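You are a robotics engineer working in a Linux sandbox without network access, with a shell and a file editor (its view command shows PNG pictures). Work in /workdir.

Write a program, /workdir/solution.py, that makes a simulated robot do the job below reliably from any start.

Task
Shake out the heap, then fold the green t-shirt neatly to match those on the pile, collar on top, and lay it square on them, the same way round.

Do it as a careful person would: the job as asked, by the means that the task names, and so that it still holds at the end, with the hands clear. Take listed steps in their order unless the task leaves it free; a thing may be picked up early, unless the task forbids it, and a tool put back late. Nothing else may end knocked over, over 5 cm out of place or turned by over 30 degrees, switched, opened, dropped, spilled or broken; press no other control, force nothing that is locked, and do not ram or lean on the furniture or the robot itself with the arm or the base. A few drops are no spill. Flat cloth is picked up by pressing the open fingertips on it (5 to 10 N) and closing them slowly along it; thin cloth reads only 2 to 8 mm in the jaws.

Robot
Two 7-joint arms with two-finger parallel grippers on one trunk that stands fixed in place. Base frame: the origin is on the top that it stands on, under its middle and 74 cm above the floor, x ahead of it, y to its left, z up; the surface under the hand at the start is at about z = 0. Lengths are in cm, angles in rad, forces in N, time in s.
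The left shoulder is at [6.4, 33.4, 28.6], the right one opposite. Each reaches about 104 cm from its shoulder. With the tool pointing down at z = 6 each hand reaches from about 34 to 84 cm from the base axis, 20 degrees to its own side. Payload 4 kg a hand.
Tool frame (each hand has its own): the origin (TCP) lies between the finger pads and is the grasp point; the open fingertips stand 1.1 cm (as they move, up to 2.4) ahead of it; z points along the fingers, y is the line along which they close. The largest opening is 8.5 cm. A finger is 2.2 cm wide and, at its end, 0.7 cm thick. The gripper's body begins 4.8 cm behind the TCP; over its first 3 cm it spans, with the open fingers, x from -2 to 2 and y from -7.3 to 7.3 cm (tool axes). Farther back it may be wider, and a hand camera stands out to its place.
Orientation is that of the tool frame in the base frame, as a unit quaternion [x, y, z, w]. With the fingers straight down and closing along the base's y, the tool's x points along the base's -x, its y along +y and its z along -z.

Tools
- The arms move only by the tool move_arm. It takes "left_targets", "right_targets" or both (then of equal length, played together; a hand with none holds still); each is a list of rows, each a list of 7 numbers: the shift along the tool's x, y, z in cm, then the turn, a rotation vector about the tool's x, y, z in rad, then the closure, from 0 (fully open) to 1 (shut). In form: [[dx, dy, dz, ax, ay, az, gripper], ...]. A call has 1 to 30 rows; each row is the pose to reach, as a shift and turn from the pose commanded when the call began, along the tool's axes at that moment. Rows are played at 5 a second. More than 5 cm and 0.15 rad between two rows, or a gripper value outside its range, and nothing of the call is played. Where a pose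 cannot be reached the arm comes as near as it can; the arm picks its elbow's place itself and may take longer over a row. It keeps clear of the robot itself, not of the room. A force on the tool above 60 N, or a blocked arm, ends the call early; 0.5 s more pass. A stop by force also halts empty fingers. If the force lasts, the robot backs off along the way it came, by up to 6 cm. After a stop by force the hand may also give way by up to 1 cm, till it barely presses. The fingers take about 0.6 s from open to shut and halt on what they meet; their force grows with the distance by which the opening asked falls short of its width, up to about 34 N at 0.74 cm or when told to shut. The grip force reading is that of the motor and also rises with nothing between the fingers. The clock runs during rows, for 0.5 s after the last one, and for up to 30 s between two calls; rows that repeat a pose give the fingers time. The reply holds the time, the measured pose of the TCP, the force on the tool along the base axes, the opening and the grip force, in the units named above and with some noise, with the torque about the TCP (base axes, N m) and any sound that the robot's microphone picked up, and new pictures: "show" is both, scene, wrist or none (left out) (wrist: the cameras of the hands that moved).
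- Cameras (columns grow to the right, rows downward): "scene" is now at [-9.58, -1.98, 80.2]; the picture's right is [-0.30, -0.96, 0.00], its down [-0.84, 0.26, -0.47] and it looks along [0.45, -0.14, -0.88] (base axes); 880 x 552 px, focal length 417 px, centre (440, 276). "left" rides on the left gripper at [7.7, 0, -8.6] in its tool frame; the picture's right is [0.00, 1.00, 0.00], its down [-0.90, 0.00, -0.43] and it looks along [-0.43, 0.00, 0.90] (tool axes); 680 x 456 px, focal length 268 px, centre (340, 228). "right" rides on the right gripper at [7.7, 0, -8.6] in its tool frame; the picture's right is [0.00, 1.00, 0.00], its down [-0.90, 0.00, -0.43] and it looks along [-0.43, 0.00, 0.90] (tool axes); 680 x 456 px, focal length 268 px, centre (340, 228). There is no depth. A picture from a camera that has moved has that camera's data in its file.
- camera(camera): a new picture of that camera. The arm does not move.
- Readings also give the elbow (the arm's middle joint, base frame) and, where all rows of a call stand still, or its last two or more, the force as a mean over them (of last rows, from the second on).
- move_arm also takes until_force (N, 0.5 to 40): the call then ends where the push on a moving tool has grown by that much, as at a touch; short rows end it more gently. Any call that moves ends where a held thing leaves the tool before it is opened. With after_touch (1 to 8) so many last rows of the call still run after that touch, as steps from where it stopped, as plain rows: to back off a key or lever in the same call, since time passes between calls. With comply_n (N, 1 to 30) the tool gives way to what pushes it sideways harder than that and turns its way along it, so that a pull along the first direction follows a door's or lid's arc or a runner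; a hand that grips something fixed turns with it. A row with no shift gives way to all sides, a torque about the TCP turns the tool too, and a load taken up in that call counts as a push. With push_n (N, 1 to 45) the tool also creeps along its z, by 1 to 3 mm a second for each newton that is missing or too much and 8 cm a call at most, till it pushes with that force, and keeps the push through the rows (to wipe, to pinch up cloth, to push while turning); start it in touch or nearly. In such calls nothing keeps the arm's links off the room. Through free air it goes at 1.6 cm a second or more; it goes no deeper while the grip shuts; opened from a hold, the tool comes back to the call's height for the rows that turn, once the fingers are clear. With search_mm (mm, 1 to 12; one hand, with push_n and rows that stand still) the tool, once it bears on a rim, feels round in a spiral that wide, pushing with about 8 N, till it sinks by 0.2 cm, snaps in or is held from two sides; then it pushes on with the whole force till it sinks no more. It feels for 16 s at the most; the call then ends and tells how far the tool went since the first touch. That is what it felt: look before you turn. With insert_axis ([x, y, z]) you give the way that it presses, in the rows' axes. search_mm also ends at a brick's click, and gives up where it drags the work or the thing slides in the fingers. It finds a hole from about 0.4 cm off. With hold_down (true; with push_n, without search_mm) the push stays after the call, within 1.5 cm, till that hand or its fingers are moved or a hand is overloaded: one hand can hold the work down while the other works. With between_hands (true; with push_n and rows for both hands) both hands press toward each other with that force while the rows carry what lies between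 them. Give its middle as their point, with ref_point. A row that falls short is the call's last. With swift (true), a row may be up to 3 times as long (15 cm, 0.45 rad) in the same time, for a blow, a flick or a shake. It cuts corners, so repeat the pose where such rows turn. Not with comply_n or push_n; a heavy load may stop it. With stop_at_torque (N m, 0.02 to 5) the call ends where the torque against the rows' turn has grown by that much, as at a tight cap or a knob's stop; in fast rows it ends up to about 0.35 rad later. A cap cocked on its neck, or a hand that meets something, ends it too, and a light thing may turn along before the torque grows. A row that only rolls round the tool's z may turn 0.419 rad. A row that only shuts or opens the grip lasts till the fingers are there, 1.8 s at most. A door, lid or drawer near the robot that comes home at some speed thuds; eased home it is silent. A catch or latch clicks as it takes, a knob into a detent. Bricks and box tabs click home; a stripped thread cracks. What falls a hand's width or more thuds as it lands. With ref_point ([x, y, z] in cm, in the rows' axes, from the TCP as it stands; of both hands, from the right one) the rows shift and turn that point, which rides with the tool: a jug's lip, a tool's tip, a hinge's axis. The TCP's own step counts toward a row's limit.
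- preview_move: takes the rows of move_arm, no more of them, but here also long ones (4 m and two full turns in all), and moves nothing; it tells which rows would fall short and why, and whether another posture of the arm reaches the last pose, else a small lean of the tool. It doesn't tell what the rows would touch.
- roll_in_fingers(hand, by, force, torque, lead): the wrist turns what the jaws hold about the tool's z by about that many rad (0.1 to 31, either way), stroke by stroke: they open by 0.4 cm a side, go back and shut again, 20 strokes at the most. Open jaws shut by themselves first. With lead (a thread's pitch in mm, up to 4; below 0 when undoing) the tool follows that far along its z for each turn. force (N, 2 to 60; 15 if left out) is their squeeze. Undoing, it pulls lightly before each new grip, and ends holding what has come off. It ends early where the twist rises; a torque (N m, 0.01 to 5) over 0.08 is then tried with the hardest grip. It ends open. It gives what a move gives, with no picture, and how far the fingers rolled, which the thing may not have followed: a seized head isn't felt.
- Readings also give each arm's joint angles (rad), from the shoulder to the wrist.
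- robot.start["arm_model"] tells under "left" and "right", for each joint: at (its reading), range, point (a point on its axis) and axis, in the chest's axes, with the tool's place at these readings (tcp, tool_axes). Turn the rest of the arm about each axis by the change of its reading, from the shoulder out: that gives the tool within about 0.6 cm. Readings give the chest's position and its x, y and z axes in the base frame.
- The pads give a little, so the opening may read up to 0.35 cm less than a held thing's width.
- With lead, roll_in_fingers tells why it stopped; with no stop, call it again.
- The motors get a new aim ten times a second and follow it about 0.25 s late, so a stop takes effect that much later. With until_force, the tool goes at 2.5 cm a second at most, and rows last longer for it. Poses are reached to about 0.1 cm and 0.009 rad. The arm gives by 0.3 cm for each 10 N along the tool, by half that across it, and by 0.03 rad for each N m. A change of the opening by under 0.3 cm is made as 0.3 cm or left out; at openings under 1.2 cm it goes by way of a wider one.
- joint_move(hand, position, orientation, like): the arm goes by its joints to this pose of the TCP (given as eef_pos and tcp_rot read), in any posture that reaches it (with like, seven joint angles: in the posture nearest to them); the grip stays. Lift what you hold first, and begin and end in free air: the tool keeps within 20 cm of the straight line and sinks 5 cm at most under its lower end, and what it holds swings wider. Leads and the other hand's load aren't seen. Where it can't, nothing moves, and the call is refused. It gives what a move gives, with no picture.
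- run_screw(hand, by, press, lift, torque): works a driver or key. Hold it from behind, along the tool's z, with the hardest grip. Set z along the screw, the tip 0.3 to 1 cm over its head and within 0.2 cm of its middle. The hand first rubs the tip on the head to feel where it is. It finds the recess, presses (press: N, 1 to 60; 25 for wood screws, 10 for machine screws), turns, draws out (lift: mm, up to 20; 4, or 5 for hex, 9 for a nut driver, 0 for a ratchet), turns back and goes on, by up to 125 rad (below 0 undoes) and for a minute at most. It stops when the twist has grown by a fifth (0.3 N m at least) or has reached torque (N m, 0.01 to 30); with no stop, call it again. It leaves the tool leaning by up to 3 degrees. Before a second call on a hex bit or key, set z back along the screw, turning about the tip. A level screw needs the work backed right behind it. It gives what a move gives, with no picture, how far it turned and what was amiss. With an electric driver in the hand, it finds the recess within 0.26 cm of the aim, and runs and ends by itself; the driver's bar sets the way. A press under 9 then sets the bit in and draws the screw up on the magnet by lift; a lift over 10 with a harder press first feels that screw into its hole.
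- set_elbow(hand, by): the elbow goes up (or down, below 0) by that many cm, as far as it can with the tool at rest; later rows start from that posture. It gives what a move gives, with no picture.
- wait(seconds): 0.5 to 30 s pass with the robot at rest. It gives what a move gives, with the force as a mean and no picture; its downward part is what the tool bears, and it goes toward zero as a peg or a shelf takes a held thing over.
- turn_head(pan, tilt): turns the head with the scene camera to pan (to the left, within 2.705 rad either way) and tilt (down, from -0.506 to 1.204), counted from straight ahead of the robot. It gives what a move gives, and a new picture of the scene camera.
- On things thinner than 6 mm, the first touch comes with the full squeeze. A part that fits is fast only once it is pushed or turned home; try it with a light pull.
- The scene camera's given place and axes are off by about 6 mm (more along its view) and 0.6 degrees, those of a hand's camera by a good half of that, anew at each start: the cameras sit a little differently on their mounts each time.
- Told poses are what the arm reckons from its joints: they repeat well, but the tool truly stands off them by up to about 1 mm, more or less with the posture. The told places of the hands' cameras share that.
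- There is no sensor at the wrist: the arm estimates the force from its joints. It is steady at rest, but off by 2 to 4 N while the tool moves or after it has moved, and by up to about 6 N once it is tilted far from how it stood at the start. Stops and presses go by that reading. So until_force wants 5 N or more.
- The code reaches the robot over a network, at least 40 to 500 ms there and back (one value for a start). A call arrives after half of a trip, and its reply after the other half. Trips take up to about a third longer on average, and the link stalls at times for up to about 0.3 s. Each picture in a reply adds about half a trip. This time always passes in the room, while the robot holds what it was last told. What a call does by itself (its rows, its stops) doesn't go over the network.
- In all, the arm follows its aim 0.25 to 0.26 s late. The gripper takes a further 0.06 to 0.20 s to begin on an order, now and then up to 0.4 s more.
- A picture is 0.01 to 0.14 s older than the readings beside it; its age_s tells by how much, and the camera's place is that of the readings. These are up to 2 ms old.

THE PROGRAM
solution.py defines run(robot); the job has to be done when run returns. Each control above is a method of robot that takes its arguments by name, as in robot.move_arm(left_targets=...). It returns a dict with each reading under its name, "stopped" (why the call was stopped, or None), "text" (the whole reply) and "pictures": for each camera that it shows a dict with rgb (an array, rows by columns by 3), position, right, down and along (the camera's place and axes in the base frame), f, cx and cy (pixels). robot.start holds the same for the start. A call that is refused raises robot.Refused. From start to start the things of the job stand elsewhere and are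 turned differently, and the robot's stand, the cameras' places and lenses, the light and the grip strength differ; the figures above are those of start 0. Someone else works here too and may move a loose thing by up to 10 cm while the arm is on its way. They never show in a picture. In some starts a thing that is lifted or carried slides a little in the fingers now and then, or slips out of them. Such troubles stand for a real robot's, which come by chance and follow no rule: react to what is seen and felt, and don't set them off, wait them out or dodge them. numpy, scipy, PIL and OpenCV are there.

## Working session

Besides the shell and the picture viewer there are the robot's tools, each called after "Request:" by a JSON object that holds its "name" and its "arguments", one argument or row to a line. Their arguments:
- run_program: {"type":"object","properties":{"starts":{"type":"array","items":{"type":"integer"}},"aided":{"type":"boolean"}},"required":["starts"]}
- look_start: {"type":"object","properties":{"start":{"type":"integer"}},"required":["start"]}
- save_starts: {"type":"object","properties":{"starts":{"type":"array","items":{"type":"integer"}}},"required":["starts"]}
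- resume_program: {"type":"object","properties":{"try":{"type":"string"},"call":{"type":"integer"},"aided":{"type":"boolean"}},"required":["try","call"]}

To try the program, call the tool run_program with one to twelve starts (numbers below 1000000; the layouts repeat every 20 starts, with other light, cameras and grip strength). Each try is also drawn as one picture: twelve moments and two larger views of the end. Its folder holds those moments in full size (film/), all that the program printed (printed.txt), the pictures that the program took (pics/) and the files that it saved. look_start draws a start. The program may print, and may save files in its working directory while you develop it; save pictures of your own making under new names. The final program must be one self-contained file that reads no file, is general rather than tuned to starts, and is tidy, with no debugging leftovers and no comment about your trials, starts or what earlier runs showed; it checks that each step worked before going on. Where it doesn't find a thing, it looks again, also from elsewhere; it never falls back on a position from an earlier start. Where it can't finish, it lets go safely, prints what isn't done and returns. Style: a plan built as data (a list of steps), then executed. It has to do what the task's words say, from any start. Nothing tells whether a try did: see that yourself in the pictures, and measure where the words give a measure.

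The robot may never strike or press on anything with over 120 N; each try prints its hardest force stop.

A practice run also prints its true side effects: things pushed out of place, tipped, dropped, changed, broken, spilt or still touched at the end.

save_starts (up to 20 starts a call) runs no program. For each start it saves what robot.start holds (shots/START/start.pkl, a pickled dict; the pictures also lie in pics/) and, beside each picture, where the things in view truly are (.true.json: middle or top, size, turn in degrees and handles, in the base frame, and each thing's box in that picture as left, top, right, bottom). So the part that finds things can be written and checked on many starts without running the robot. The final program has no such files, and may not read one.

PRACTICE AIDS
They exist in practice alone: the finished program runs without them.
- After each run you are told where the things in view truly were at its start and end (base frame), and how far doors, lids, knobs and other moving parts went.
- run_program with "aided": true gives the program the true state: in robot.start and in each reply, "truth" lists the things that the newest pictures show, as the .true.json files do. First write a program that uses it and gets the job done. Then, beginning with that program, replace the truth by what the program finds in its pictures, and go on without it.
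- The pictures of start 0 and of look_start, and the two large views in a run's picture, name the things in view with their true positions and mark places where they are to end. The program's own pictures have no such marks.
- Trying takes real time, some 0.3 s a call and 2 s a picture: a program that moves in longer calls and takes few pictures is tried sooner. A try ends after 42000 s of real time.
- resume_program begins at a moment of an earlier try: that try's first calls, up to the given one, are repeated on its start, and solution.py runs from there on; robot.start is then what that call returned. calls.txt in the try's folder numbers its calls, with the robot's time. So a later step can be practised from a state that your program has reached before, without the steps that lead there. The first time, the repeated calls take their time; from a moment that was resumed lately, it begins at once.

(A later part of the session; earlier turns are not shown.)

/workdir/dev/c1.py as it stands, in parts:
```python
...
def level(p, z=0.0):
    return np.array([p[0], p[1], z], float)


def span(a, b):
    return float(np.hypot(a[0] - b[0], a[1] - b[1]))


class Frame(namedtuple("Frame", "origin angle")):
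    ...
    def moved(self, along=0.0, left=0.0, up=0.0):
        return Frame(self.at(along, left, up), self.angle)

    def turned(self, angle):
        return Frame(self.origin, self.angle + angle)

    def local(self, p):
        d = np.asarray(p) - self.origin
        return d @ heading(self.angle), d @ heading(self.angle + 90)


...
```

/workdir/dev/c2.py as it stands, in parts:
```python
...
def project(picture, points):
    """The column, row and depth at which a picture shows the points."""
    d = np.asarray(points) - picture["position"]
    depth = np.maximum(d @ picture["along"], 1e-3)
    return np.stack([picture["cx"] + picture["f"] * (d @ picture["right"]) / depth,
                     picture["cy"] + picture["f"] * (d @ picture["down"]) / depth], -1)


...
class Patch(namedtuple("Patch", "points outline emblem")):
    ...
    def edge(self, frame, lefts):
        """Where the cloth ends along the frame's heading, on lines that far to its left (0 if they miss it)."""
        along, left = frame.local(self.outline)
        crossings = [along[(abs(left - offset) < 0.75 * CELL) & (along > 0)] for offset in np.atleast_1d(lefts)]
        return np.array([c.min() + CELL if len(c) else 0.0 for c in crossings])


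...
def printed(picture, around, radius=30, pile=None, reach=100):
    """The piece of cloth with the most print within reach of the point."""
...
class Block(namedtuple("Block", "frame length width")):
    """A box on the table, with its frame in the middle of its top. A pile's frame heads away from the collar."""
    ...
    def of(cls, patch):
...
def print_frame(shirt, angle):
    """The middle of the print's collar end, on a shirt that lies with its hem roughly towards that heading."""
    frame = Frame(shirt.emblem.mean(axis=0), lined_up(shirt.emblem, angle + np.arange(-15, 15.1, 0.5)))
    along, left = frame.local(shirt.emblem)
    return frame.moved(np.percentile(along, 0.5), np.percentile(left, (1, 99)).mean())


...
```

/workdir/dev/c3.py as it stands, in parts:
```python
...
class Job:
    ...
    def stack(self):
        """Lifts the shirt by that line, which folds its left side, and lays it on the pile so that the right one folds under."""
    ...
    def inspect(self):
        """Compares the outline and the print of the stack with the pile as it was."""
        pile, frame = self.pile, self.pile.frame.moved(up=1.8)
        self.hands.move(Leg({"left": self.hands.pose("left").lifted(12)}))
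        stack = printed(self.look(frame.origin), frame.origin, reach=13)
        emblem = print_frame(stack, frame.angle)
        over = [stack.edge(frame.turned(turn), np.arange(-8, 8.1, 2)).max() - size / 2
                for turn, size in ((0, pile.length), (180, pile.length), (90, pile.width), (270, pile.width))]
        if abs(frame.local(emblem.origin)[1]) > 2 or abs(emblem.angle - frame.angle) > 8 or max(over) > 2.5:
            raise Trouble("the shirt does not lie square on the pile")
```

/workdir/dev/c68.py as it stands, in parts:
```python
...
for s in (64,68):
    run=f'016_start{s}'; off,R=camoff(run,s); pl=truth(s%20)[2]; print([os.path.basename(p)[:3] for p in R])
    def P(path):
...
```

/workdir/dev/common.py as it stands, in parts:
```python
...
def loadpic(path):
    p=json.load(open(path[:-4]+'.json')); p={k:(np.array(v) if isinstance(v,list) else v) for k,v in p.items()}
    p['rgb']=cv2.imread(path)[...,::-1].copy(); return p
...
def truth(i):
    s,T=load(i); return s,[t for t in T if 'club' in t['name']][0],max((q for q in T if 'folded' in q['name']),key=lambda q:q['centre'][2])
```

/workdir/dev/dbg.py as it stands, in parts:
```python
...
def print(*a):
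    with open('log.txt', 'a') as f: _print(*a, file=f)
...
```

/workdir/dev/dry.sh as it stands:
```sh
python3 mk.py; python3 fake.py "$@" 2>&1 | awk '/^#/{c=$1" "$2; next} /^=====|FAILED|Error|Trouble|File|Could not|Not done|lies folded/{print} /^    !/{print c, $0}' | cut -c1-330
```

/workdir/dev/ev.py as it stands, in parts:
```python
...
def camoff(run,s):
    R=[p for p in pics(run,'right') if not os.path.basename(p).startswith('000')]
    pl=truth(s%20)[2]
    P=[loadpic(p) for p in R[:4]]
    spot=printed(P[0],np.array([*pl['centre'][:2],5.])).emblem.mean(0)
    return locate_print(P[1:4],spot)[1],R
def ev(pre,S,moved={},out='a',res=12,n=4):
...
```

Request:
{"name": "run_program", "arguments": {
  "starts": [404,408,424,428,444,448,464,468,484,488,504,508]
}}

```text
start 404: the program ran to its end; ended at 234 s after 70 calls; force stops 0; side effects: none; picture: runs/023_start404/film.png
truly, at the start (base frame, cm): green club t-shirt middle [0.6, 15.9, 3.4], its own corners (two of the hem, then the upper outer ends) [[7.7, 19.5, 0.1], [1.5, 15.9, 0.1], [-7.5, 23.3, 0.1], [8.4, 10.8, 0.1]], the middle of its top edge [-8.4, 14.9, 0.8], 20% lying open; folded green t-shirt middle [16.3, -9.3, 5.2], turned 140.0 degrees; folded green t-shirt middle [15.7, -10.5, 3.1], turned 142.0 degrees; folded green t-shirt middle [16.3, -10.3, 1.0], turned 139.0 degrees
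truly, at the end (base frame, cm): green club t-shirt middle [15.9, -9.9, 7.5], its own corners (two of the hem, then the upper outer ends) [[9.9, -18.3, 6.4], [5.3, -12.0, 6.4], [15.1, -10.7, 7.4], [13.0, -8.7, 7.0]], the middle of its top edge [9.7, -17.7, 7.6], 29% lying open; folded green t-shirt middle [16.6, -9.8, 5.2], turned 138.0 degrees; folded green t-shirt middle [15.8, -10.7, 3.1], turned 140.0 degrees; folded green t-shirt middle [16.3, -10.2, 1.0], turned 139.0 degrees
The shirt lies folded on the pile.

start 408: the program ran to its end; ended at 227 s after 70 calls; force stops 0; side effects: none; picture: runs/023_start408/film.png
truly, at the start (base frame, cm): green club t-shirt middle [-0.8, 15.7, 3.4], its own corners (two of the hem, then the upper outer ends) [[5.2, 21.0, 0.1], [0.1, 15.9, 0.1], [-10.4, 20.9, 0.1], [8.1, 12.7, 0.1]], the middle of its top edge [-9.3, 12.5, 0.8], 20% lying open; folded green t-shirt middle [22.3, -3.0, 5.2], turned 146.0 degrees; folded green t-shirt middle [21.8, -4.2, 3.1], turned 147.0 degrees; folded green t-shirt middle [22.6, -4.1, 1.0], turned 144.0 degrees
truly, at the end (base frame, cm): green club t-shirt middle [22.9, -1.7, 7.7], its own corners (two of the hem, then the upper outer ends) [[20.2, -3.8, 7.0], [19.1, -5.4, 6.9], [12.7, -7.1, 6.8], [22.4, -5.4, 6.9]], the middle of its top edge [14.7, -11.1, 6.4], 32% lying open; folded green t-shirt middle [22.3, -3.0, 5.2], turned 146.0 degrees; folded green t-shirt middle [21.8, -4.2, 3.1], turned 147.0 degrees; folded green t-shirt middle [22.6, -4.1, 1.0], turned 144.0 degrees
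The shirt lies folded on the pile.

start 424: the program ran to its end; ended at 247 s after 71 calls; force stops 0; side effects: none; picture: runs/023_start424/film.png
truly, at the start (base frame, cm): green club t-shirt middle [0.6, 15.9, 3.4], its own corners (two of the hem, then the upper outer ends) [[7.7, 19.5, 0.1], [1.5, 15.9, 0.1], [-7.5, 23.3, 0.1], [8.4, 10.8, 0.1]], the middle of its top edge [-8.4, 14.9, 0.8], 20% lying open; folded green t-shirt middle [16.3, -9.3, 5.2], turned 140.0 degrees; folded green t-shirt middle [15.7, -10.5, 3.1], turned 142.0 degrees; folded green t-shirt middle [16.3, -10.3, 1.0], turned 139.0 degrees
truly, at the end (base frame, cm): green club t-shirt middle [16.8, -8.5, 7.8], its own corners (two of the hem, then the upper outer ends) [[9.4, -12.0, 6.4], [10.1, -14.2, 6.6], [16.7, -10.1, 8.6], [11.2, -7.8, 6.3]], the middle of its top edge [9.9, -17.2, 7.2], 27% lying open; folded green t-shirt middle [16.3, -9.3, 5.2], turned 141.0 degrees; folded green t-shirt middle [15.7, -10.5, 3.1], turned 142.0 degrees; folded green t-shirt middle [16.3, -10.3, 1.0], turned 139.0 degrees
The shirt lies folded on the pile.

start 428: the program ran to its end; ended at 230 s after 70 calls; force stops 0; side effects: none; picture: runs/023_start428/film.png
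truly, at the start (base frame, cm): green club t-shirt middle [-0.8, 15.7, 3.4], its own corners (two of the hem, then the upper outer ends) [[5.2, 21.0, 0.1], [0.1, 15.9, 0.1], [-10.4, 20.9, 0.1], [8.1, 12.7, 0.1]], the middle of its top edge [-9.3, 12.5, 0.8], 20% lying open; folded green t-shirt middle [22.3, -3.0, 5.2], turned 146.0 degrees; folded green t-shirt middle [21.8, -4.2, 3.1], turned 147.0 degrees; folded green t-shirt middle [22.6, -4.1, 1.0], turned 144.0 degrees
truly, at the end (base frame, cm): green club t-shirt middle [22.7, -1.9, 8.1], its own corners (two of the hem, then the upper outer ends) [[17.2, -4.5, 6.4], [12.0, -4.4, 8.2], [25.5, -3.0, 8.3], [26.9, -6.5, 6.6]], the middle of its top edge [15.8, -9.5, 7.1], 25% lying open; folded green t-shirt middle [22.3, -3.0, 5.2], turned 146.0 degrees; folded green t-shirt middle [21.8, -4.2, 3.1], turned 147.0 degrees; folded green t-shirt middle [22.6, -4.1, 1.0], turned 144.0 degrees
Could not get it square on the pile: the shirt does not lie square on the pile.
Not done: get it square on the pile.

start 444: the program ran to its end; ended at 231 s after 70 calls; force stops 0; side effects: none; picture: runs/023_start444/film.png
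truly, at the start (base frame, cm): green club t-shirt middle [0.6, 15.9, 3.4], its own corners (two of the hem, then the upper outer ends) [[7.7, 19.5, 0.1], [1.5, 15.9, 0.1], [-7.5, 23.3, 0.1], [8.4, 10.8, 0.1]], the middle of its top edge [-8.4, 14.9, 0.8], 20% lying open; folded green t-shirt middle [16.3, -9.3, 5.2], turned 140.0 degrees; folded green t-shirt middle [15.7, -10.5, 3.1], turned 142.0 degrees; folded green t-shirt middle [16.3, -10.3, 1.0], turned 139.0 degrees
truly, at the end (base frame, cm): green club t-shirt middle [18.8, -7.7, 7.6], its own corners (two of the hem, then the upper outer ends) [[16.8, -6.9, 6.9], [22.5, -12.3, 7.4], [16.5, -11.5, 6.7], [13.5, -9.2, 6.9]], the middle of its top edge [8.5, -16.0, 6.4], 31% lying open; folded green t-shirt middle [16.3, -9.3, 5.2], turned 141.0 degrees; folded green t-shirt middle [15.7, -10.5, 3.1], turned 142.0 degrees; folded green t-shirt middle [16.3, -10.3, 1.0], turned 139.0 degrees
Could not get it square on the pile: the shirt does not lie square on the pile.
Not done: get it square on the pile.

start 448: the program ran to its end; ended at 247 s after 70 calls; force stops 0; side effects: none; picture: runs/023_start448/film.png
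truly, at the start (base frame, cm): green club t-shirt middle [-0.8, 15.7, 3.4], its own corners (two of the hem, then the upper outer ends) [[5.2, 21.0, 0.1], [0.1, 15.9, 0.1], [-10.4, 20.9, 0.1], [8.1, 12.7, 0.1]], the middle of its top edge [-9.3, 12.5, 0.8], 20% lying open; folded green t-shirt middle [22.3, -3.0, 5.2], turned 146.0 degrees; folded green t-shirt middle [21.8, -4.2, 3.1], turned 147.0 degrees; folded green t-shirt middle [22.6, -4.1, 1.0], turned 144.0 degrees
truly, at the end (base frame, cm): green club t-shirt middle [22.4, -1.7, 8.0], its own corners (two of the hem, then the upper outer ends) [[16.8, -5.3, 6.4], [18.0, -5.0, 7.5], [24.2, -3.3, 8.4], [18.5, -4.1, 6.3]], the middle of its top edge [15.3, -10.5, 6.4], 27% lying open; folded green t-shirt middle [22.6, -3.4, 5.2], turned 144.0 degrees; folded green t-shirt middle [22.1, -4.5, 3.1], turned 145.0 degrees; folded green t-shirt middle [22.6, -4.0, 1.0], turned 144.0 degrees
The shirt lies folded on the pile.

start 464: the program ran to its end; ended at 245 s after 70 calls; force stops 0; side effects: none; picture: runs/023_start464/film.png
truly, at the start (base frame, cm): green club t-shirt middle [0.6, 15.9, 3.4], its own corners (two of the hem, then the upper outer ends) [[7.7, 19.5, 0.1], [1.5, 15.9, 0.1], [-7.5, 23.3, 0.1], [8.4, 10.8, 0.1]], the middle of its top edge [-8.4, 14.9, 0.8], 20% lying open; folded green t-shirt middle [16.3, -9.3, 5.2], turned 140.0 degrees; folded green t-shirt middle [15.7, -10.5, 3.1], turned 142.0 degrees; folded green t-shirt middle [16.3, -10.3, 1.0], turned 139.0 degrees
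truly, at the end (base frame, cm): green club t-shirt middle [16.2, -8.9, 7.8], its own corners (two of the hem, then the upper outer ends) [[11.6, -14.6, 6.4], [8.6, -12.7, 6.4], [17.3, -11.9, 7.8], [12.7, -9.3, 6.3]], the middle of its top edge [9.3, -16.8, 6.7], 27% lying open; folded green t-shirt middle [16.3, -9.3, 5.2], turned 140.0 degrees; folded green t-shirt middle [15.7, -10.5, 3.1], turned 141.0 degrees; folded green t-shirt middle [16.3, -10.2, 1.0], turned 139.0 degrees
The shirt lies folded on the pile.

start 468: the program ran to its end; ended at 230 s after 70 calls; force stops 0; side effects: none; picture: runs/023_start468/film.png
truly, at the start (base frame, cm): green club t-shirt middle [-0.8, 15.7, 3.4], its own corners (two of the hem, then the upper outer ends) [[5.2, 21.0, 0.1], [0.1, 15.9, 0.1], [-10.4, 20.9, 0.1], [8.1, 12.7, 0.1]], the middle of its top edge [-9.3, 12.5, 0.8], 20% lying open; folded green t-shirt middle [22.3, -3.0, 5.2], turned 146.0 degrees; folded green t-shirt middle [21.8, -4.2, 3.1], turned 147.0 degrees; folded green t-shirt middle [22.6, -4.1, 1.0], turned 144.0 degrees
truly, at the end (base frame, cm): green club t-shirt middle [21.9, -2.4, 7.8], its own corners (two of the hem, then the upper outer ends) [[16.5, -9.4, 6.4], [12.9, -2.4, 6.9], [21.4, -4.6, 8.1], [19.6, -2.5, 7.0]], the middle of its top edge [16.0, -10.7, 7.5], 28% lying open; folded green t-shirt middle [22.3, -3.0, 5.2], turned 146.0 degrees; folded green t-shirt middle [21.8, -4.2, 3.1], turned 147.0 degrees; folded green t-shirt middle [22.6, -4.1, 1.0], turned 144.0 degrees
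The shirt lies folded on the pile.

start 484: the program ran to its end; ended at 245 s after 70 calls; force stops 0; side effects: none; picture: runs/023_start484/film.png
truly, at the start (base frame, cm): green club t-shirt middle [0.6, 15.9, 3.4], its own corners (two of the hem, then the upper outer ends) [[7.7, 19.5, 0.1], [1.5, 15.9, 0.1], [-7.5, 23.3, 0.1], [8.4, 10.8, 0.1]], the middle of its top edge [-8.4, 14.9, 0.8], 20% lying open; folded green t-shirt middle [16.3, -9.3, 5.2], turned 140.0 degrees; folded green t-shirt middle [15.7, -10.5, 3.1], turned 142.0 degrees; folded green t-shirt middle [16.3, -10.3, 1.0], turned 139.0 degrees
truly, at the end (base frame, cm): green club t-shirt middle [16.3, -9.2, 7.6], its own corners (two of the hem, then the upper outer ends) [[11.8, -18.4, 6.4], [10.0, -11.9, 6.4], [16.9, -12.0, 7.2], [13.8, -10.2, 6.4]], the middle of its top edge [9.6, -17.0, 7.0], 29% lying open; folded green t-shirt middle [16.6, -9.8, 5.2], turned 138.0 degrees; folded green t-shirt middle [15.8, -10.7, 3.1], turned 140.0 degrees; folded green t-shirt middle [16.3, -10.2, 1.0], turned 139.0 degrees
The shirt lies folded on the pile.

start 488: the program ran to its end; ended at 242 s after 70 calls; force stops 0; side effects: none; picture: runs/023_start488/film.png
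truly, at the start (base frame, cm): green club t-shirt middle [-0.8, 15.7, 3.4], its own corners (two of the hem, then the upper outer ends) [[5.2, 21.0, 0.1], [0.1, 15.9, 0.1], [-10.4, 20.9, 0.1], [8.1, 12.7, 0.1]], the middle of its top edge [-9.3, 12.5, 0.8], 20% lying open; folded green t-shirt middle [22.3, -3.0, 5.2], turned 146.0 degrees; folded green t-shirt middle [21.8, -4.2, 3.1], turned 147.0 degrees; folded green t-shirt middle [22.6, -4.1, 1.0], turned 144.0 degrees
truly, at the end (base frame, cm): green club t-shirt middle [22.8, -2.3, 7.6], its own corners (two of the hem, then the upper outer ends) [[20.0, -10.9, 6.4], [15.0, -7.5, 6.5], [24.3, -4.9, 7.7], [21.2, -2.5, 6.9]], the middle of its top edge [16.2, -10.2, 6.8], 28% lying open; folded green t-shirt middle [22.7, -3.4, 5.2], turned 143.0 degrees; folded green t-shirt middle [22.1, -4.5, 3.1], turned 145.0 degrees; folded green t-shirt middle [22.6, -4.0, 1.0], turned 144.0 degrees
The shirt lies folded on the pile.

start 504: the program ran to its end; ended at 248 s after 71 calls; force stops 0; side effects: none; picture: runs/023_start504/film.png
truly, at the start (base frame, cm): green club t-shirt middle [0.6, 15.9, 3.4], its own corners (two of the hem, then the upper outer ends) [[7.7, 19.5, 0.1], [1.5, 15.9, 0.1], [-7.5, 23.3, 0.1], [8.4, 10.8, 0.1]], the middle of its top edge [-8.4, 14.9, 0.8], 20% lying open; folded green t-shirt middle [16.3, -9.3, 5.2], turned 140.0 degrees; folded green t-shirt middle [15.7, -10.5, 3.1], turned 142.0 degrees; folded green t-shirt middle [16.3, -10.3, 1.0], turned 139.0 degrees
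truly, at the end (base frame, cm): green club t-shirt middle [17.2, -8.9, 7.7], its own corners (two of the hem, then the upper outer ends) [[10.7, -11.0, 6.5], [7.0, -13.7, 6.4], [17.0, -9.8, 8.2], [12.6, -9.0, 6.3]], the middle of its top edge [8.9, -16.9, 6.7], 29% lying open; folded green t-shirt middle [16.3, -9.3, 5.2], turned 141.0 degrees; folded green t-shirt middle [15.7, -10.5, 3.1], turned 142.0 degrees; folded green t-shirt middle [16.3, -10.3, 1.0], turned 139.0 degrees
The shirt lies folded on the pile.

start 508: the program ran to its end; ended at 252 s after 70 calls; force stops 0; side effects: none; picture: runs/023_start508/film.png
truly, at the start (base frame, cm): green club t-shirt middle [-0.8, 15.7, 3.4], its own corners (two of the hem, then the upper outer ends) [[5.2, 21.0, 0.1], [0.1, 15.9, 0.1], [-10.4, 20.9, 0.1], [8.1, 12.7, 0.1]], the middle of its top edge [-9.3, 12.5, 0.8], 20% lying open; folded green t-shirt middle [22.3, -3.0, 5.2], turned 146.0 degrees; folded green t-shirt middle [21.8, -4.2, 3.1], turned 147.0 degrees; folded green t-shirt middle [22.6, -4.1, 1.0], turned 144.0 degrees
truly, at the end (base frame, cm): green club t-shirt middle [21.4, -2.7, 7.8], its own corners (two of the hem, then the upper outer ends) [[16.7, -11.3, 6.4], [11.6, -3.5, 7.8], [23.1, -1.9, 7.8], [21.3, -4.7, 7.0]], the middle of its top edge [15.4, -8.9, 7.8], 28% lying open; folded green t-shirt middle [22.7, -3.4, 5.2], turned 143.0 degrees; folded green t-shirt middle [22.1, -4.5, 3.1], turned 145.0 degrees; folded green t-shirt middle [22.6, -4.0, 1.0], turned 144.0 degrees
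The shirt lies folded on the pile.
```

```bash
cd /workdir/dev; python3 -c "
from ev import *
ev('023',[404,408,424,428,444,448,464,468,484,488,504,508],{404:(16.6,-9.8,138),448:(22.6,-3.4,144),484:(16.6,-9.8,138),488:(22.7,-3.4,143),508:(22.7,-3.4,143)})"
```

```text
404 size 22.5x19.5 fold -1.1(max-0.9) collar +0.7(max+0.7) L +0.6(max+1.1) R +0.0(max+0.4) print aside -0.4 turn +0
408 size 24.2x21.4 fold +1.3(max+1.9) collar +0.0(max+0.2) L +1.0(max+2.4) R +1.5(max+1.7) print aside +0.5 turn -2
424 size 22.2x18.8 fold -0.4(max+0.7) collar -0.3(max+0.1) L +0.4(max+0.6) R -0.4(max+0.0) print aside -0.6 turn +2
428 size 21.4x18.5 fold -0.2(max+0.7) collar -1.4(max-1.2) L +0.2(max+0.6) R -0.6(max+1.1) print aside +0.8 turn -11
444 size 22.8x19.5 fold +0.4(max+3.1) collar -0.5(max-0.1) L +0.2(max+1.1) R +0.5(max+0.7) print aside -0.4 turn -0
448 size 22.1x18.9 fold +0.2(max+1.5) collar -1.0(max-0.8) L +1.1(max+2.0) R -1.1(max-0.7) print aside +0.1 turn +4
464 size 22.1x19.8 fold -0.3(max+0.4) collar -0.5(max-0.2) L +0.5(max+0.6) R +0.4(max+0.6) print aside -0.4 turn +2
468 size 22.3x19.3 fold -0.4(max+0.5) collar -0.2(max+0.0) L +0.7(max+1.3) R -0.3(max-0.1) print aside -0.2 turn +0
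484 size 22.1x20.4 fold -0.6(max-0.3) collar -0.2(max+0.0) L +1.2(max+1.4) R +0.2(max+1.1) print aside -0.6 turn +4
488 size 21.5x19.5 fold -0.3(max+0.6) collar -1.2(max-1.0) L +0.5(max+0.9) R +0.1(max+0.4) print aside +0.7 turn -0
504 size 21.6x19.5 fold -0.9(max+0.8) collar -0.4(max-0.1) L +0.4(max+0.8) R +0.2(max+0.4) print aside -0.3 turn -2
508 size 22.7x20.0 fold -0.8(max-0.5) collar +0.6(max+0.7) L +1.8(max+2.4) R -0.7(max-0.2) print aside +1.1 turn -2
saved
```

View /workdir/pics/a.png

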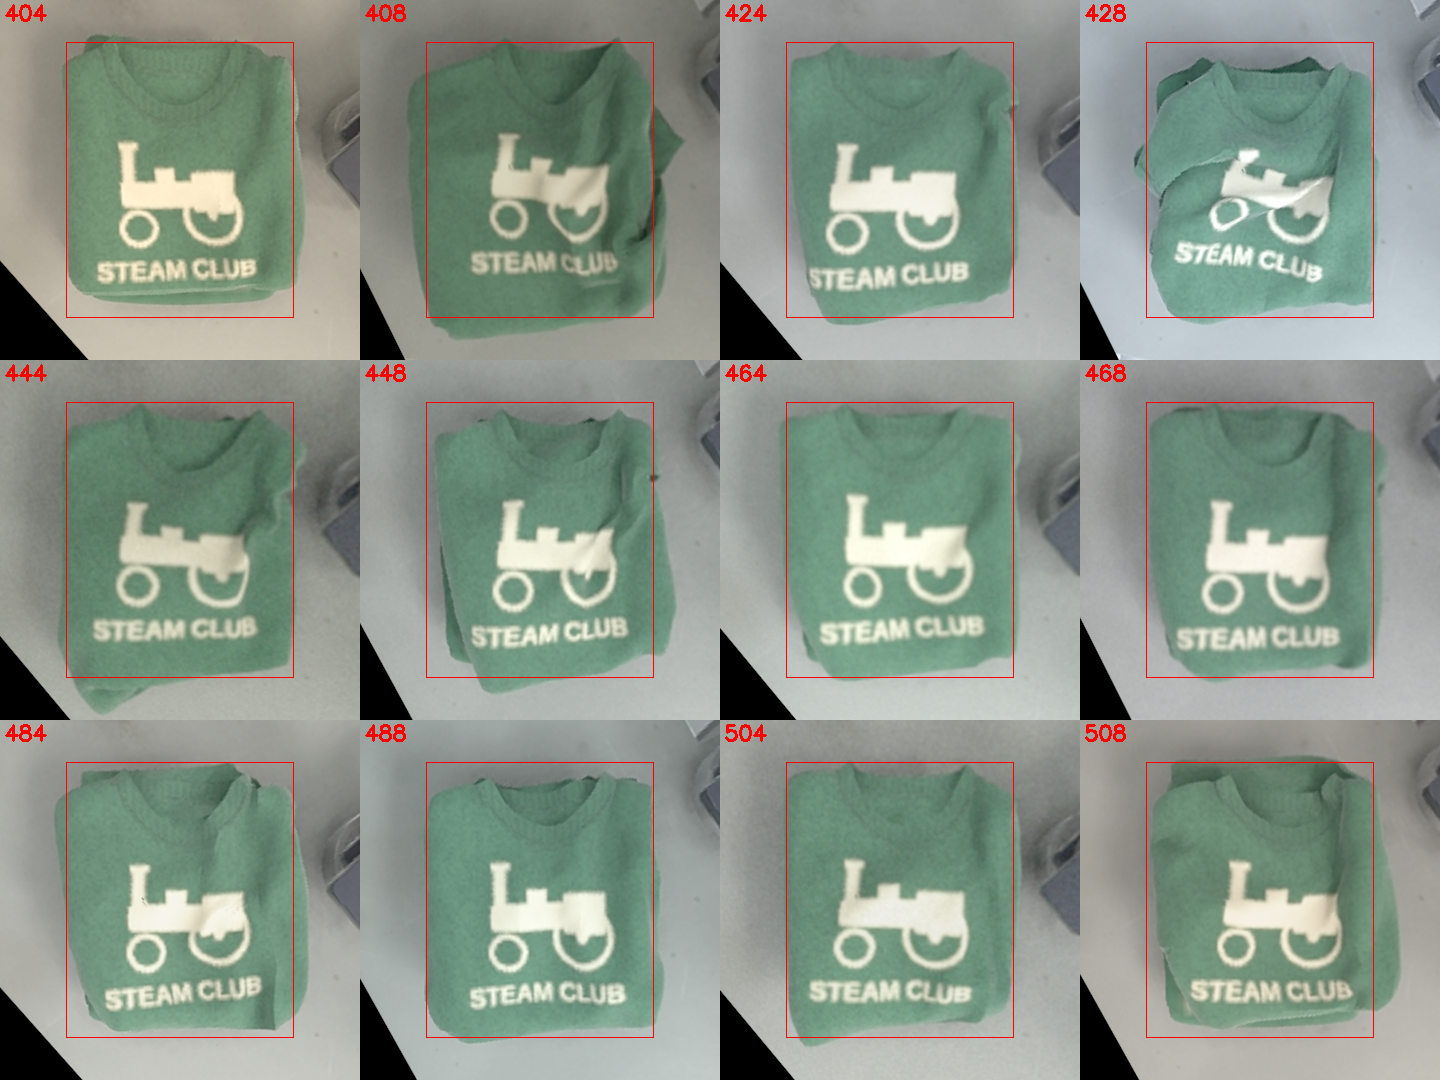

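```bash
cd /workdir/dev; cat > k25.py <<'E'
from ev import *
def one(run,s):
    off,R=camoff(run,s); pl=truth(s%20)[2]
    def P(path):
        p=loadpic(path); p['cx']+=off[0]; p['cy']+=off[1]; return p
    spot=level(pl['centre'],6.2)
    pile=None
    for path in R[4:-1]:      # the newest look at the pile alone
        p=P(path)
        if span(p['position'],spot)<3 and (pile is None or s%20 not in (4,8)):
            pile=Block.of(printed(p,printed(p,spot,reach=13).emblem.mean(axis=0),reach=11))
    frame=pile.frame.moved(up=1.8); stack=printed(P(R[-1]),frame.origin,reach=13); em=print_frame(stack,frame.angle)
    f=lambda st:np.array([stack.edge(frame.turned(t),np.arange(-8,8.1,st)).max()-size/2 for t,size in((0,pile.length),(180,pile.length),(90,pile.width),(270,pile.width))])
    print(run,f'pile {pile.length:.1f}x{pile.width:.1f}','old',f(2),'fine',f(.5),f'max {f(.5).max():.1f} aside {frame.local(em.origin)[1]:+.1f} turn {em.angle-frame.angle:+.0f}')
for s in (404,408,424,428,444,448,464,468,484,488,504,508): one(f'023_start{s}',s)
for s in range(60,72): one(f'016_start{s}',s)
E
python3 k25.py
```

```text
023_start404 pile 21.3x17.4 old [-0.5  1.8  1.1  1.3] fine [-0.4  1.9  1.2  1.3] max 1.9 aside -0.7 turn -2
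023_start408 pile 21.7x17.7 old [2.1 0.5 2.3 2. ] fine [2.1 0.9 3.1 2. ] max 3.1 aside +0.7 turn -2
023_start424 pile 21.3x17.5 old [1.2 0.5 1.1 0.4] fine [1.3 0.9 1.2 0.5] max 1.3 aside -0.6 turn +1
023_start428 pile 21.5x17.4 old [ 1.1 -0.4  1.3  1.5] fine [ 1.1 -0.4  1.4  1.6] max 1.6 aside +0.9 turn -11
023_start444 pile 21.5x17.5 old [ 3.4 -0.1  1.4  1.3] fine [3.5 0.5 1.7 1.3] max 3.5 aside -0.3 turn -1
023_start448 pile 21.4x17.3 old [1.6 0.1 1.9 0.2] fine [1.6 0.4 2.  0.3] max 2.0 aside -0.2 turn +2
023_start464 pile 21.7x17.7 old [0.8 0.2 1.2 1. ] fine [0.8 0.4 1.2 1. ] max 1.2 aside -0.1 turn +2
023_start468 pile 21.6x17.5 old [0.7 0.6 1.9 0.4] fine [0.7 0.7 1.9 0.5] max 1.9 aside -0.3 turn -1
023_start484 pile 21.4x17.5 old [0.  0.8 1.4 1.8] fine [0.1 0.8 1.5 1.8] max 1.8 aside -0.9 turn +2
023_start488 pile 21.4x17.3 old [ 0.5 -0.3  0.9  1.7] fine [0.6 0.  1.  1.7] max 1.7 aside +0.3 turn -3
023_start504 pile 21.3x17.4 old [0.9 0.7 1.5 0.8] fine [1.3 0.7 1.7 0.9] max 1.7 aside -0.2 turn -3
023_start508 pile 21.7x17.6 old [-0.4  1.5  2.   0.5] fine [-0.4  1.6  2.   0.6] max 2.0 aside +0.7 turn -6
016_start60 pile 21.4x17.4 old [-0.2  0.9  1.   1.7] fine [-0.2  0.9  1.   1.7] max 1.7 aside -0.8 turn -2
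016_start61 pile 21.3x17.3 old [0.8 0.4 1.1 1.4] fine [0.8 1.  1.1 1.6] max 1.6 aside -0.4 turn -0
016_start62 pile 21.4x17.4 old [0.9 0.6 0.8 1.7] fine [0.9 0.6 0.9 1.7] max 1.7 aside -0.3 turn +1
016_start63 pile 21.3x17.3 old [0.9 0.  0.8 0.7] fine [1.2 0.4 0.8 0.8] max 1.2 aside +1.0 turn -8
016_start64 pile 21.7x17.6 old [-0.3  0.5  1.2  1. ] fine [-0.3  0.7  1.3  1. ] max 1.3 aside -0.6 turn -1
016_start65 pile 21.7x17.7 old [ 0.8 -0.3  0.6  1.1] fine [0.9 0.1 0.6 1.1] max 1.1 aside -1.0 turn -2
016_start66 pile 21.5x17.5 old [ 1.3 -0.2  0.7  1. ] fine [1.3 0.1 0.8 1. ] max 1.3 aside -0.6 turn +3
016_start67 pile 21.7x17.6 old [-0.2  0.3  1.   1.4] fine [-0.2  0.6  1.   1.4] max 1.4 aside -0.4 turn -4
016_start68 pile 21.9x17.9 old [0.6 1.5 2.  1.5] fine [0.7 1.5 2.  1.6] max 2.0 aside -0.3 turn +4
016_start69 pile 21.4x17.5 old [0.6 1.  0.7 1.2] fine [0.6 1.4 0.7 1.2] max 1.4 aside -0.3 turn +2
016_start70 pile 21.6x17.7 old [0.9 0.3 0.8 1.2] fine [0.9 0.5 0.9 1.2] max 1.2 aside -0.3 turn +2
016_start71 pile 21.3x17.5 old [0.9 1.  0.7 1.9] fine [1.  1.  0.7 1.9] max 1.9 aside -1.1 turn -4
```

```bash
cd /workdir/dev; sed -i 's/np.arange(-8, 8.1, 2)).max() - size/np.arange(-8, 8.1, 0.5)).max() - size/' c3.py
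timeout 400 bash dry.sh 0 8 2>&1 | grep -v '  !'
cat c1.py c2.py c3.py c4.py > /workdir/solution.py; cp /workdir/solution.py final_024.py
diff final_023.py final_024.py; python3 -m py_compile /workdir/solution.py && echo ok
```

```text
===== 0
The shirt lies folded on the pile.
===== 8
The shirt lies folded on the pile.
836c836
<         over = [stack.edge(frame.turned(turn), np.arange(-8, 8.1, 2)).max() - size / 2
---
>         over = [stack.edge(frame.turned(turn), np.arange(-8, 8.1, 0.5)).max() - size / 2
ok
```

Request:
{"name": "run_program", "arguments": {
  "starts": [72,73,74,75,76,77,78,79,80,81,82,83]
}}

```text
start 72: the program ran to its end; ended at 211 s after 68 calls; force stops 0; side effects: none; picture: runs/024_start72/film.png
truly, at the start (base frame, cm): green club t-shirt middle [27.5, -11.6, 3.4], its own corners (two of the hem, then the upper outer ends) [[30.7, -4.3, 0.1], [28.3, -11.1, 0.1], [16.6, -11.1, 0.1], [36.8, -10.5, 0.1]], the middle of its top edge [21.3, -18.1, 0.8], 20% lying open; folded green t-shirt middle [42.3, -28.6, 5.2], turned 162.0 degrees; folded green t-shirt middle [41.5, -29.2, 3.1], turned 163.0 degrees; folded green t-shirt middle [42.2, -28.8, 1.0], turned 161.0 degrees
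truly, at the end (base frame, cm): green club t-shirt middle [42.0, -28.5, 7.8], its own corners (two of the hem, then the upper outer ends) [[40.2, -38.4, 6.4], [36.6, -35.1, 6.4], [45.1, -29.4, 9.3], [39.2, -30.8, 6.5]], the middle of its top edge [38.3, -38.0, 6.8], 26% lying open; folded green t-shirt middle [42.8, -28.8, 5.2], turned 160.0 degrees; folded green t-shirt middle [41.8, -29.3, 3.1], turned 162.0 degrees; folded green t-shirt middle [42.2, -28.8, 1.0], turned 161.0 degrees
The shirt lies folded on the pile.

start 73: the program ran to its end; ended at 199 s after 68 calls; force stops 0; side effects: none; picture: runs/024_start73/film.png
truly, at the start (base frame, cm): green club t-shirt middle [21.3, -16.2, 3.4], its own corners (two of the hem, then the upper outer ends) [[27.1, -10.8, 0.1], [22.2, -16.0, 0.1], [11.5, -11.5, 0.1], [30.3, -18.9, 0.1]], the middle of its top edge [13.0, -19.7, 0.8], 20% lying open; folded green t-shirt middle [38.9, -32.8, 5.2], turned 141.0 degrees; folded green t-shirt middle [38.4, -34.0, 3.1], turned 142.0 degrees; folded green t-shirt middle [39.0, -33.8, 1.0], turned 140.0 degrees
truly, at the end (base frame, cm): green club t-shirt middle [39.7, -32.2, 7.5], its own corners (two of the hem, then the upper outer ends) [[35.4, -39.0, 6.4], [32.3, -38.1, 6.6], [38.5, -33.9, 7.3], [36.5, -31.9, 6.3]], the middle of its top edge [33.0, -39.1, 7.5], 28% lying open; folded green t-shirt middle [38.9, -32.8, 5.2], turned 141.0 degrees; folded green t-shirt middle [38.4, -34.0, 3.1], turned 142.0 degrees; folded green t-shirt middle [39.0, -33.8, 1.0], turned 140.0 degrees
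The shirt lies folded on the pile.

start 74: the program ran to its end; ended at 208 s after 68 calls; force stops 0; side effects: none; picture: runs/024_start74/film.png
truly, at the start (base frame, cm): green club t-shirt middle [25.7, -14.2, 3.4], its own corners (two of the hem, then the upper outer ends) [[27.8, -6.4, 0.1], [26.4, -13.5, 0.1], [14.8, -15.2, 0.1], [34.8, -11.7, 0.1]], the middle of its top edge [20.4, -21.5, 0.8], 20% lying open; folded green t-shirt middle [35.7, -33.7, 5.2], turned 154.0 degrees; folded green t-shirt middle [35.0, -34.5, 3.1], turned 155.0 degrees; folded green t-shirt middle [35.9, -34.3, 1.0], turned 153.0 degrees
truly, at the end (base frame, cm): green club t-shirt middle [35.8, -33.5, 7.5], its own corners (two of the hem, then the upper outer ends) [[33.6, -42.2, 6.4], [31.3, -39.9, 6.9], [34.5, -34.3, 7.9], [32.5, -32.6, 6.9]], the middle of its top edge [30.5, -42.8, 6.8], 27% lying open; folded green t-shirt middle [35.7, -33.7, 5.2], turned 154.0 degrees; folded green t-shirt middle [35.0, -34.5, 3.1], turned 155.0 degrees; folded green t-shirt middle [35.9, -34.3, 1.0], turned 153.0 degrees
The shirt lies folded on the pile.

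start 75: the program ran to its end; ended at 117 s after 43 calls; force stops 0; side effects: none; picture: runs/024_start75/film.png
truly, at the start (base frame, cm): green club t-shirt middle [25.6, -14.1, 3.4], its own corners (two of the hem, then the upper outer ends) [[28.5, -6.6, 0.1], [26.4, -13.5, 0.1], [14.7, -14.0, 0.1], [34.9, -12.6, 0.1]], the middle of its top edge [19.7, -20.8, 0.8], 20% lying open; folded green t-shirt middle [41.5, -25.8, 5.2], turned 157.0 degrees; folded green t-shirt middle [40.7, -26.5, 3.1], turned 158.0 degrees; folded green t-shirt middle [41.6, -26.3, 1.0], turned 155.0 degrees
truly, at the end (base frame, cm): green club t-shirt middle [18.2, 19.4, 2.8], its own corners (two of the hem, then the upper outer ends) [[18.9, 17.5, 0.1], [25.0, 17.5, 0.1], [3.8, 12.7, 1.1], [14.1, 22.0, 0.1]], the middle of its top edge [24.5, 22.5, 7.1], 20% lying open; bronze injector middle [-20.5, 20.0, 0.9], turned 147.0 degrees; red handwheel middle [-15.2, 25.8, 0.9], turned 135.0 degrees; steam whistle middle [-9.0, 31.5, 0.9], turned 125.0 degrees; scrap tray middle [-17.0, 40.3, 1.3], turned 135.0 degrees; pressure gauge middle [-2.5, 37.9, 1.0], turned 143.0 degrees; leaflet middle [-52.2, 26.3, 13.3], turned 135.0 degrees
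Could not spread the shirt: the hem does not lie open.
Could not spread the shirt: the hem does not lie open.
Could not shake out the heap: the shirt lies where the hands cannot take it.
Could not shake out the heap: the shirt lies where the hands cannot take it.
Could not shake out the heap: the shirt lies where the hands cannot take it.
Could not shake out the heap: the shirt lies where the hands cannot take it.
Not done: shake out the heap; spread the shirt; fold it in half; check the fold; take it by its side; fold its sides under and lay it on the pile; get it square on the pile.

start 76: the program ran to its end; ended at 207 s after 70 calls; force stops 0; side effects: ts pile was pushed out of place; picture: runs/024_start76/film.png
truly, at the start (base frame, cm): green club t-shirt middle [28.4, -9.5, 3.4], its own corners (two of the hem, then the upper outer ends) [[34.6, -4.3, 0.1], [29.4, -9.3, 0.1], [18.9, -4.1, 0.1], [37.2, -12.6, 0.1]], the middle of its top edge [19.9, -12.5, 0.8], 20% lying open; folded green t-shirt middle [40.4, -26.4, 5.2], turned 143.0 degrees; folded green t-shirt middle [39.9, -27.7, 3.1], turned 144.0 degrees; folded green t-shirt middle [40.6, -27.5, 1.0], turned 141.0 degrees
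truly, at the end (base frame, cm): green club t-shirt middle [44.6, -26.4, 7.7], its own corners (two of the hem, then the upper outer ends) [[43.8, -33.9, 6.4], [43.7, -34.3, 6.6], [47.4, -30.4, 7.2], [40.7, -27.1, 6.4]], the middle of its top edge [41.5, -37.6, 6.2], 28% lying open; folded green t-shirt middle [45.6, -26.6, 5.2], turned 165.0 degrees; folded green t-shirt middle [39.9, -28.0, 3.1], turned 144.0 degrees; folded green t-shirt middle [40.6, -27.8, 1.0], turned 142.0 degrees
Could not get it square on the pile: the shirt does not lie square on the pile.
Not done: get it square on the pile.

start 77: the program ran to its end; ended at 206 s after 68 calls; force stops 0; side effects: none; picture: runs/024_start77/film.png
truly, at the start (base frame, cm): green club t-shirt middle [25.0, -4.0, 3.4], its own corners (two of the hem, then the upper outer ends) [[31.0, 1.3, 0.1], [25.9, -3.8, 0.1], [15.4, 1.1, 0.1], [33.9, -7.0, 0.1]], the middle of its top edge [16.6, -7.2, 0.8], 20% lying open; folded green t-shirt middle [41.2, -30.8, 5.2], turned 131.0 degrees; folded green t-shirt middle [40.1, -31.2, 3.1], turned 132.0 degrees; folded green t-shirt middle [40.8, -31.0, 1.0], turned 130.0 degrees
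truly, at the end (base frame, cm): green club t-shirt middle [41.3, -30.2, 7.8], its own corners (two of the hem, then the upper outer ends) [[35.4, -35.3, 6.4], [31.8, -34.6, 6.4], [41.4, -33.3, 7.9], [38.5, -28.8, 6.4]], the middle of its top edge [33.3, -36.9, 7.0], 26% lying open; folded green t-shirt middle [41.2, -30.8, 5.2], turned 131.0 degrees; folded green t-shirt middle [40.1, -31.2, 3.1], turned 132.0 degrees; folded green t-shirt middle [40.8, -31.0, 1.0], turned 130.0 degrees
The shirt lies folded on the pile.

start 78: the program ran to its end; ended at 223 s after 68 calls; force stops 0; side effects: none; picture: runs/024_start78/film.png
truly, at the start (base frame, cm): green club t-shirt middle [26.4, -5.8, 3.4], its own corners (two of the hem, then the upper outer ends) [[29.5, 1.5, 0.1], [27.1, -5.3, 0.1], [15.5, -5.4, 0.1], [35.7, -4.6, 0.1]], the middle of its top edge [20.2, -12.4, 0.8], 20% lying open; folded green t-shirt middle [40.9, -30.1, 5.2], turned 154.0 degrees; folded green t-shirt middle [40.2, -30.9, 3.1], turned 155.0 degrees; folded green t-shirt middle [41.0, -30.7, 1.0], turned 153.0 degrees
truly, at the end (base frame, cm): green club t-shirt middle [40.7, -29.8, 7.7], its own corners (two of the hem, then the upper outer ends) [[36.2, -37.3, 6.4], [35.4, -35.6, 6.6], [43.1, -32.7, 8.2], [37.9, -28.4, 6.5]], the middle of its top edge [36.5, -40.0, 6.7], 27% lying open; folded green t-shirt middle [40.9, -30.0, 5.2], turned 154.0 degrees; folded green t-shirt middle [40.2, -30.9, 3.1], turned 155.0 degrees; folded green t-shirt middle [41.0, -30.7, 1.0], turned 153.0 degrees
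The shirt lies folded on the pile.

start 79: the program ran to its end; ended at 213 s after 68 calls; force stops 0; side effects: none; picture: runs/024_start79/film.png
truly, at the start (base frame, cm): green club t-shirt middle [20.0, -6.9, 3.4], its own corners (two of the hem, then the upper outer ends) [[27.1, -3.2, 0.1], [20.9, -6.9, 0.1], [11.9, 0.5, 0.1], [27.8, -11.9, 0.1]], the middle of its top edge [11.0, -7.9, 0.8], 20% lying open; folded green t-shirt middle [38.0, -21.4, 5.2], turned 146.0 degrees; folded green t-shirt middle [37.6, -22.6, 3.1], turned 147.0 degrees; folded green t-shirt middle [38.3, -22.5, 1.0], turned 145.0 degrees
truly, at the end (base frame, cm): green club t-shirt middle [38.5, -20.5, 7.7], its own corners (two of the hem, then the upper outer ends) [[35.9, -29.2, 6.4], [33.1, -25.4, 7.5], [39.6, -21.0, 7.3], [38.0, -18.9, 6.3]], the middle of its top edge [32.8, -28.4, 6.8], 29% lying open; folded green t-shirt middle [38.0, -21.4, 5.2], turned 146.0 degrees; folded green t-shirt middle [37.6, -22.6, 3.1], turned 147.0 degrees; folded green t-shirt middle [38.3, -22.5, 1.0], turned 145.0 degrees
The shirt lies folded on the pile.

start 80: the program ran to its end; ended at 204 s after 68 calls; force stops 0; side effects: none; picture: runs/024_start80/film.png
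truly, at the start (base frame, cm): green club t-shirt middle [24.3, -17.7, 3.4], its own corners (two of the hem, then the upper outer ends) [[28.8, -11.1, 0.1], [25.2, -17.3, 0.1], [13.7, -15.3, 0.1], [33.7, -18.3, 0.1]], the middle of its top edge [17.0, -23.0, 0.8], 19% lying open; folded green t-shirt middle [42.0, -34.9, 5.2], turned 129.0 degrees; folded green t-shirt middle [40.8, -35.2, 3.1], turned 130.0 degrees; folded green t-shirt middle [41.5, -35.0, 1.0], turned 128.0 degrees
truly, at the end (base frame, cm): green club t-shirt middle [42.5, -34.7, 7.5], its own corners (two of the hem, then the upper outer ends) [[36.4, -40.0, 6.4], [33.5, -37.3, 6.6], [42.4, -37.9, 7.1], [40.4, -33.3, 7.0]], the middle of its top edge [33.4, -41.1, 6.5], 28% lying open; folded green t-shirt middle [42.0, -34.9, 5.2], turned 129.0 degrees; folded green t-shirt middle [40.8, -35.2, 3.1], turned 130.0 degrees; folded green t-shirt middle [41.5, -35.0, 1.0], turned 128.0 degrees
The shirt lies folded on the pile.

start 81: the program ran to its end; ended at 207 s after 68 calls; force stops 0; side effects: none; picture: runs/024_start81/film.png
truly, at the start (base frame, cm): green club t-shirt middle [27.8, -10.8, 3.4], its own corners (two of the hem, then the upper outer ends) [[31.5, -3.8, 0.1], [28.5, -10.3, 0.1], [16.9, -9.5, 0.1], [37.1, -10.4, 0.1]], the middle of its top edge [21.0, -16.8, 0.8], 20% lying open; folded green t-shirt middle [45.5, -28.1, 5.2], turned 150.0 degrees; folded green t-shirt middle [44.9, -29.1, 3.1], turned 151.0 degrees; folded green t-shirt middle [45.8, -29.0, 1.0], turned 148.0 degrees
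truly, at the end (base frame, cm): green club t-shirt middle [45.7, -27.6, 7.7], its own corners (two of the hem, then the upper outer ends) [[42.0, -36.2, 6.4], [38.5, -31.9, 6.4], [48.4, -31.5, 8.4], [42.7, -27.4, 6.5]], the middle of its top edge [39.9, -36.9, 6.8], 27% lying open; folded green t-shirt middle [45.5, -28.1, 5.2], turned 150.0 degrees; folded green t-shirt middle [44.9, -29.1, 3.1], turned 151.0 degrees; folded green t-shirt middle [45.8, -29.0, 1.0], turned 148.0 degrees
The shirt lies folded on the pile.

start 82: the program ran to its end; ended at 217 s after 68 calls; force stops 0; side effects: none; picture: runs/024_start82/film.png
truly, at the start (base frame, cm): green club t-shirt middle [22.5, -15.1, 3.4], its own corners (two of the hem, then the upper outer ends) [[28.6, -9.9, 0.1], [23.4, -14.9, 0.1], [12.9, -9.9, 0.1], [31.3, -18.2, 0.1]], the middle of its top edge [14.0, -18.2, 0.8], 20% lying open; folded green t-shirt middle [39.1, -33.5, 5.2], turned 112.0 degrees; folded green t-shirt middle [38.3, -33.7, 3.1], turned 113.0 degrees; folded green t-shirt middle [39.2, -34.1, 1.0], turned 110.0 degrees
truly, at the end (base frame, cm): green club t-shirt middle [40.3, -33.5, 7.4], its own corners (two of the hem, then the upper outer ends) [[34.5, -37.9, 6.9], [31.6, -35.4, 6.7], [40.1, -37.9, 7.5], [39.6, -32.1, 6.5]], the middle of its top edge [29.5, -36.6, 6.5], 30% lying open; folded green t-shirt middle [39.1, -33.5, 5.2], turned 112.0 degrees; folded green t-shirt middle [38.3, -33.7, 3.1], turned 113.0 degrees; folded green t-shirt middle [39.2, -34.1, 1.0], turned 110.0 degrees
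The shirt lies folded on the pile.

start 83: the program ran to its end; ended at 207 s after 68 calls; force stops 0; side effects: none; picture: runs/024_start83/film.png
truly, at the start (base frame, cm): green club t-shirt middle [25.9, -8.3, 3.4], its own corners (two of the hem, then the upper outer ends) [[32.9, -4.5, 0.1], [26.8, -8.4, 0.1], [17.5, -1.2, 0.1], [33.9, -13.2, 0.1]], the middle of its top edge [16.9, -9.6, 0.8], 20% lying open; folded green t-shirt middle [34.1, -32.6, 5.2], turned 160.0 degrees; folded green t-shirt middle [33.3, -33.1, 3.1], turned 161.0 degrees; folded green t-shirt middle [34.1, -32.8, 1.0], turned 159.0 degrees
truly, at the end (base frame, cm): green club t-shirt middle [33.7, -32.0, 7.7], its own corners (two of the hem, then the upper outer ends) [[29.7, -39.4, 6.4], [29.0, -39.1, 7.0], [37.6, -34.2, 8.5], [29.3, -32.6, 6.5]], the middle of its top edge [30.0, -42.2, 6.6], 26% lying open; folded green t-shirt middle [34.1, -32.6, 5.2], turned 160.0 degrees; folded green t-shirt middle [33.3, -33.1, 3.1], turned 161.0 degrees; folded green t-shirt middle [34.1, -32.8, 1.0], turned 159.0 degrees
The shirt lies folded on the pile.
```

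```bash
cd /workdir/runs; cat 024_start75/calls.txt | tr '\n' ';'; echo; ls 024_start75/pics | grep png | tr '\n' ' '; echo; cat 024_start76/calls.txt | tr '\n' ';'; echo; ls 024_start76/pics | grep png | tr '\n' ' '; ls 024_start76/film
```

```text
1 1.2 s turn_head;2 7.2 s joint_move;3 11.3 s joint_move;4 11.5 s camera;5 13.5 s joint_move;6 13.7 s camera;7 18.5 s joint_move;8 18.8 s camera;9 23.4 s joint_move;10 23.6 s camera;11 26.4 s move_arm;12 29.8 s move_arm;13 31.8 s move_arm;14 33.6 s joint_move;15 33.9 s camera;16 35.3 s turn_head;17 39.4 s joint_move;18 39.7 s camera;19 51.5 s joint_move;20 59.8 s joint_move;21 60.9 s move_arm;22 69.5 s move_arm;23 75.5 s move_arm;24 77.3 s move_arm;25 80.0 s move_arm;26 82.8 s move_arm;27 85.1 s move_arm;28 89.3 s joint_move;29 93.5 s joint_move;30 93.7 s camera;31 94.1 s camera;32 95.6 s turn_head;33 98.3 s joint_move;34 103.4 s joint_move;35 107.0 s joint_move;36 110.6 s joint_move;37 110.9 s camera;38 112.3 s turn_head;39 112.7 s camera;40 114.1 s turn_head;41 114.6 s camera;42 116.0 s turn_head;43 116.4 s camera;
000_left.png 000_right.png 000_scene.png 001_scene.png 005_right.png 008_right.png 011_right.png 013_right.png 020_right.png 021_scene.png 023_right.png 041_right.png 042_right.png 043_scene.png 050_right.png 051_scene.png 052_right.png 053_scene.png 054_right.png 055_scene.png 056_right.png 
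1 1.1 s turn_head;2 6.7 s joint_move;3 11.3 s joint_move;4 11.4 s camera;5 13.2 s joint_move;6 13.3 s camera;7 17.9 s joint_move;8 18.1 s camera;9 22.5 s joint_move;10 22.6 s camera;11 25.1 s move_arm;12 28.4 s move_arm;13 30.3 s move_arm;14 32.0 s joint_move;15 32.1 s camera;16 33.4 s turn_head;17 37.2 s joint_move;18 37.3 s camera;19 40.2 s joint_move;20 46.5 s joint_move;21 48.1 s move_arm;22 56.5 s move_arm;23 59.4 s move_arm;24 61.2 s move_arm;25 63.8 s move_arm;26 66.5 s move_arm;27 68.6 s move_arm;28 72.7 s joint_move;29 76.4 s joint_move;30 76.5 s camera;31 81.0 s joint_move;32 83.3 s joint_move;33 84.8 s move_arm;34 93.4 s move_arm;35 96.4 s move_arm;36 97.6 s move_arm;37 100.0 s move_arm;38 104.0 s move_arm;39 106.2 s move_arm;40 108.3 s joint_move;41 112.8 s joint_move;42 112.9 s camera;43 119.2 s joint_move;44 122.7 s joint_move;45 124.3 s move_arm;46 132.7 s move_arm;47 135.7 s move_arm;48 136.9 s move_arm;49 139.3 s move_arm;50 145.0 s move_arm;51 147.0 s move_arm;52 149.6 s joint_move;53 152.4 s joint_move;54 152.6 s camera;55 153.8 s joint_move;56 153.9 s camera;57 157.1 s joint_move;58 157.2 s camera;59 159.5 s joint_move;60 164.8 s joint_move;61 166.3 s move_arm;62 174.6 s move_arm;63 179.3 s move_arm;64 181.9 s move_arm;65 185.0 s move_arm;66 187.8 s move_arm;67 189.0 s move_arm;68 199.1 s joint_move;69 206.4 s joint_move;70 206.6 s camera;
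000_left.png 000_right.png 000_scene.png 001_scene.png 005_right.png 008_right.png 010_right.png 013_right.png 019_right.png 020_scene.png 022_right.png 039_right.png 056_right.png 071_right.png 074_right.png 076_right.png 092_right.png 00_0s.png
01_7s.png
02_28s.png
03_40s.png
04_57s.png
05_73s.png
06_100s.png
07_113s.png
08_133s.png
09_154s.png
10_185s.png
11_207s.png
```

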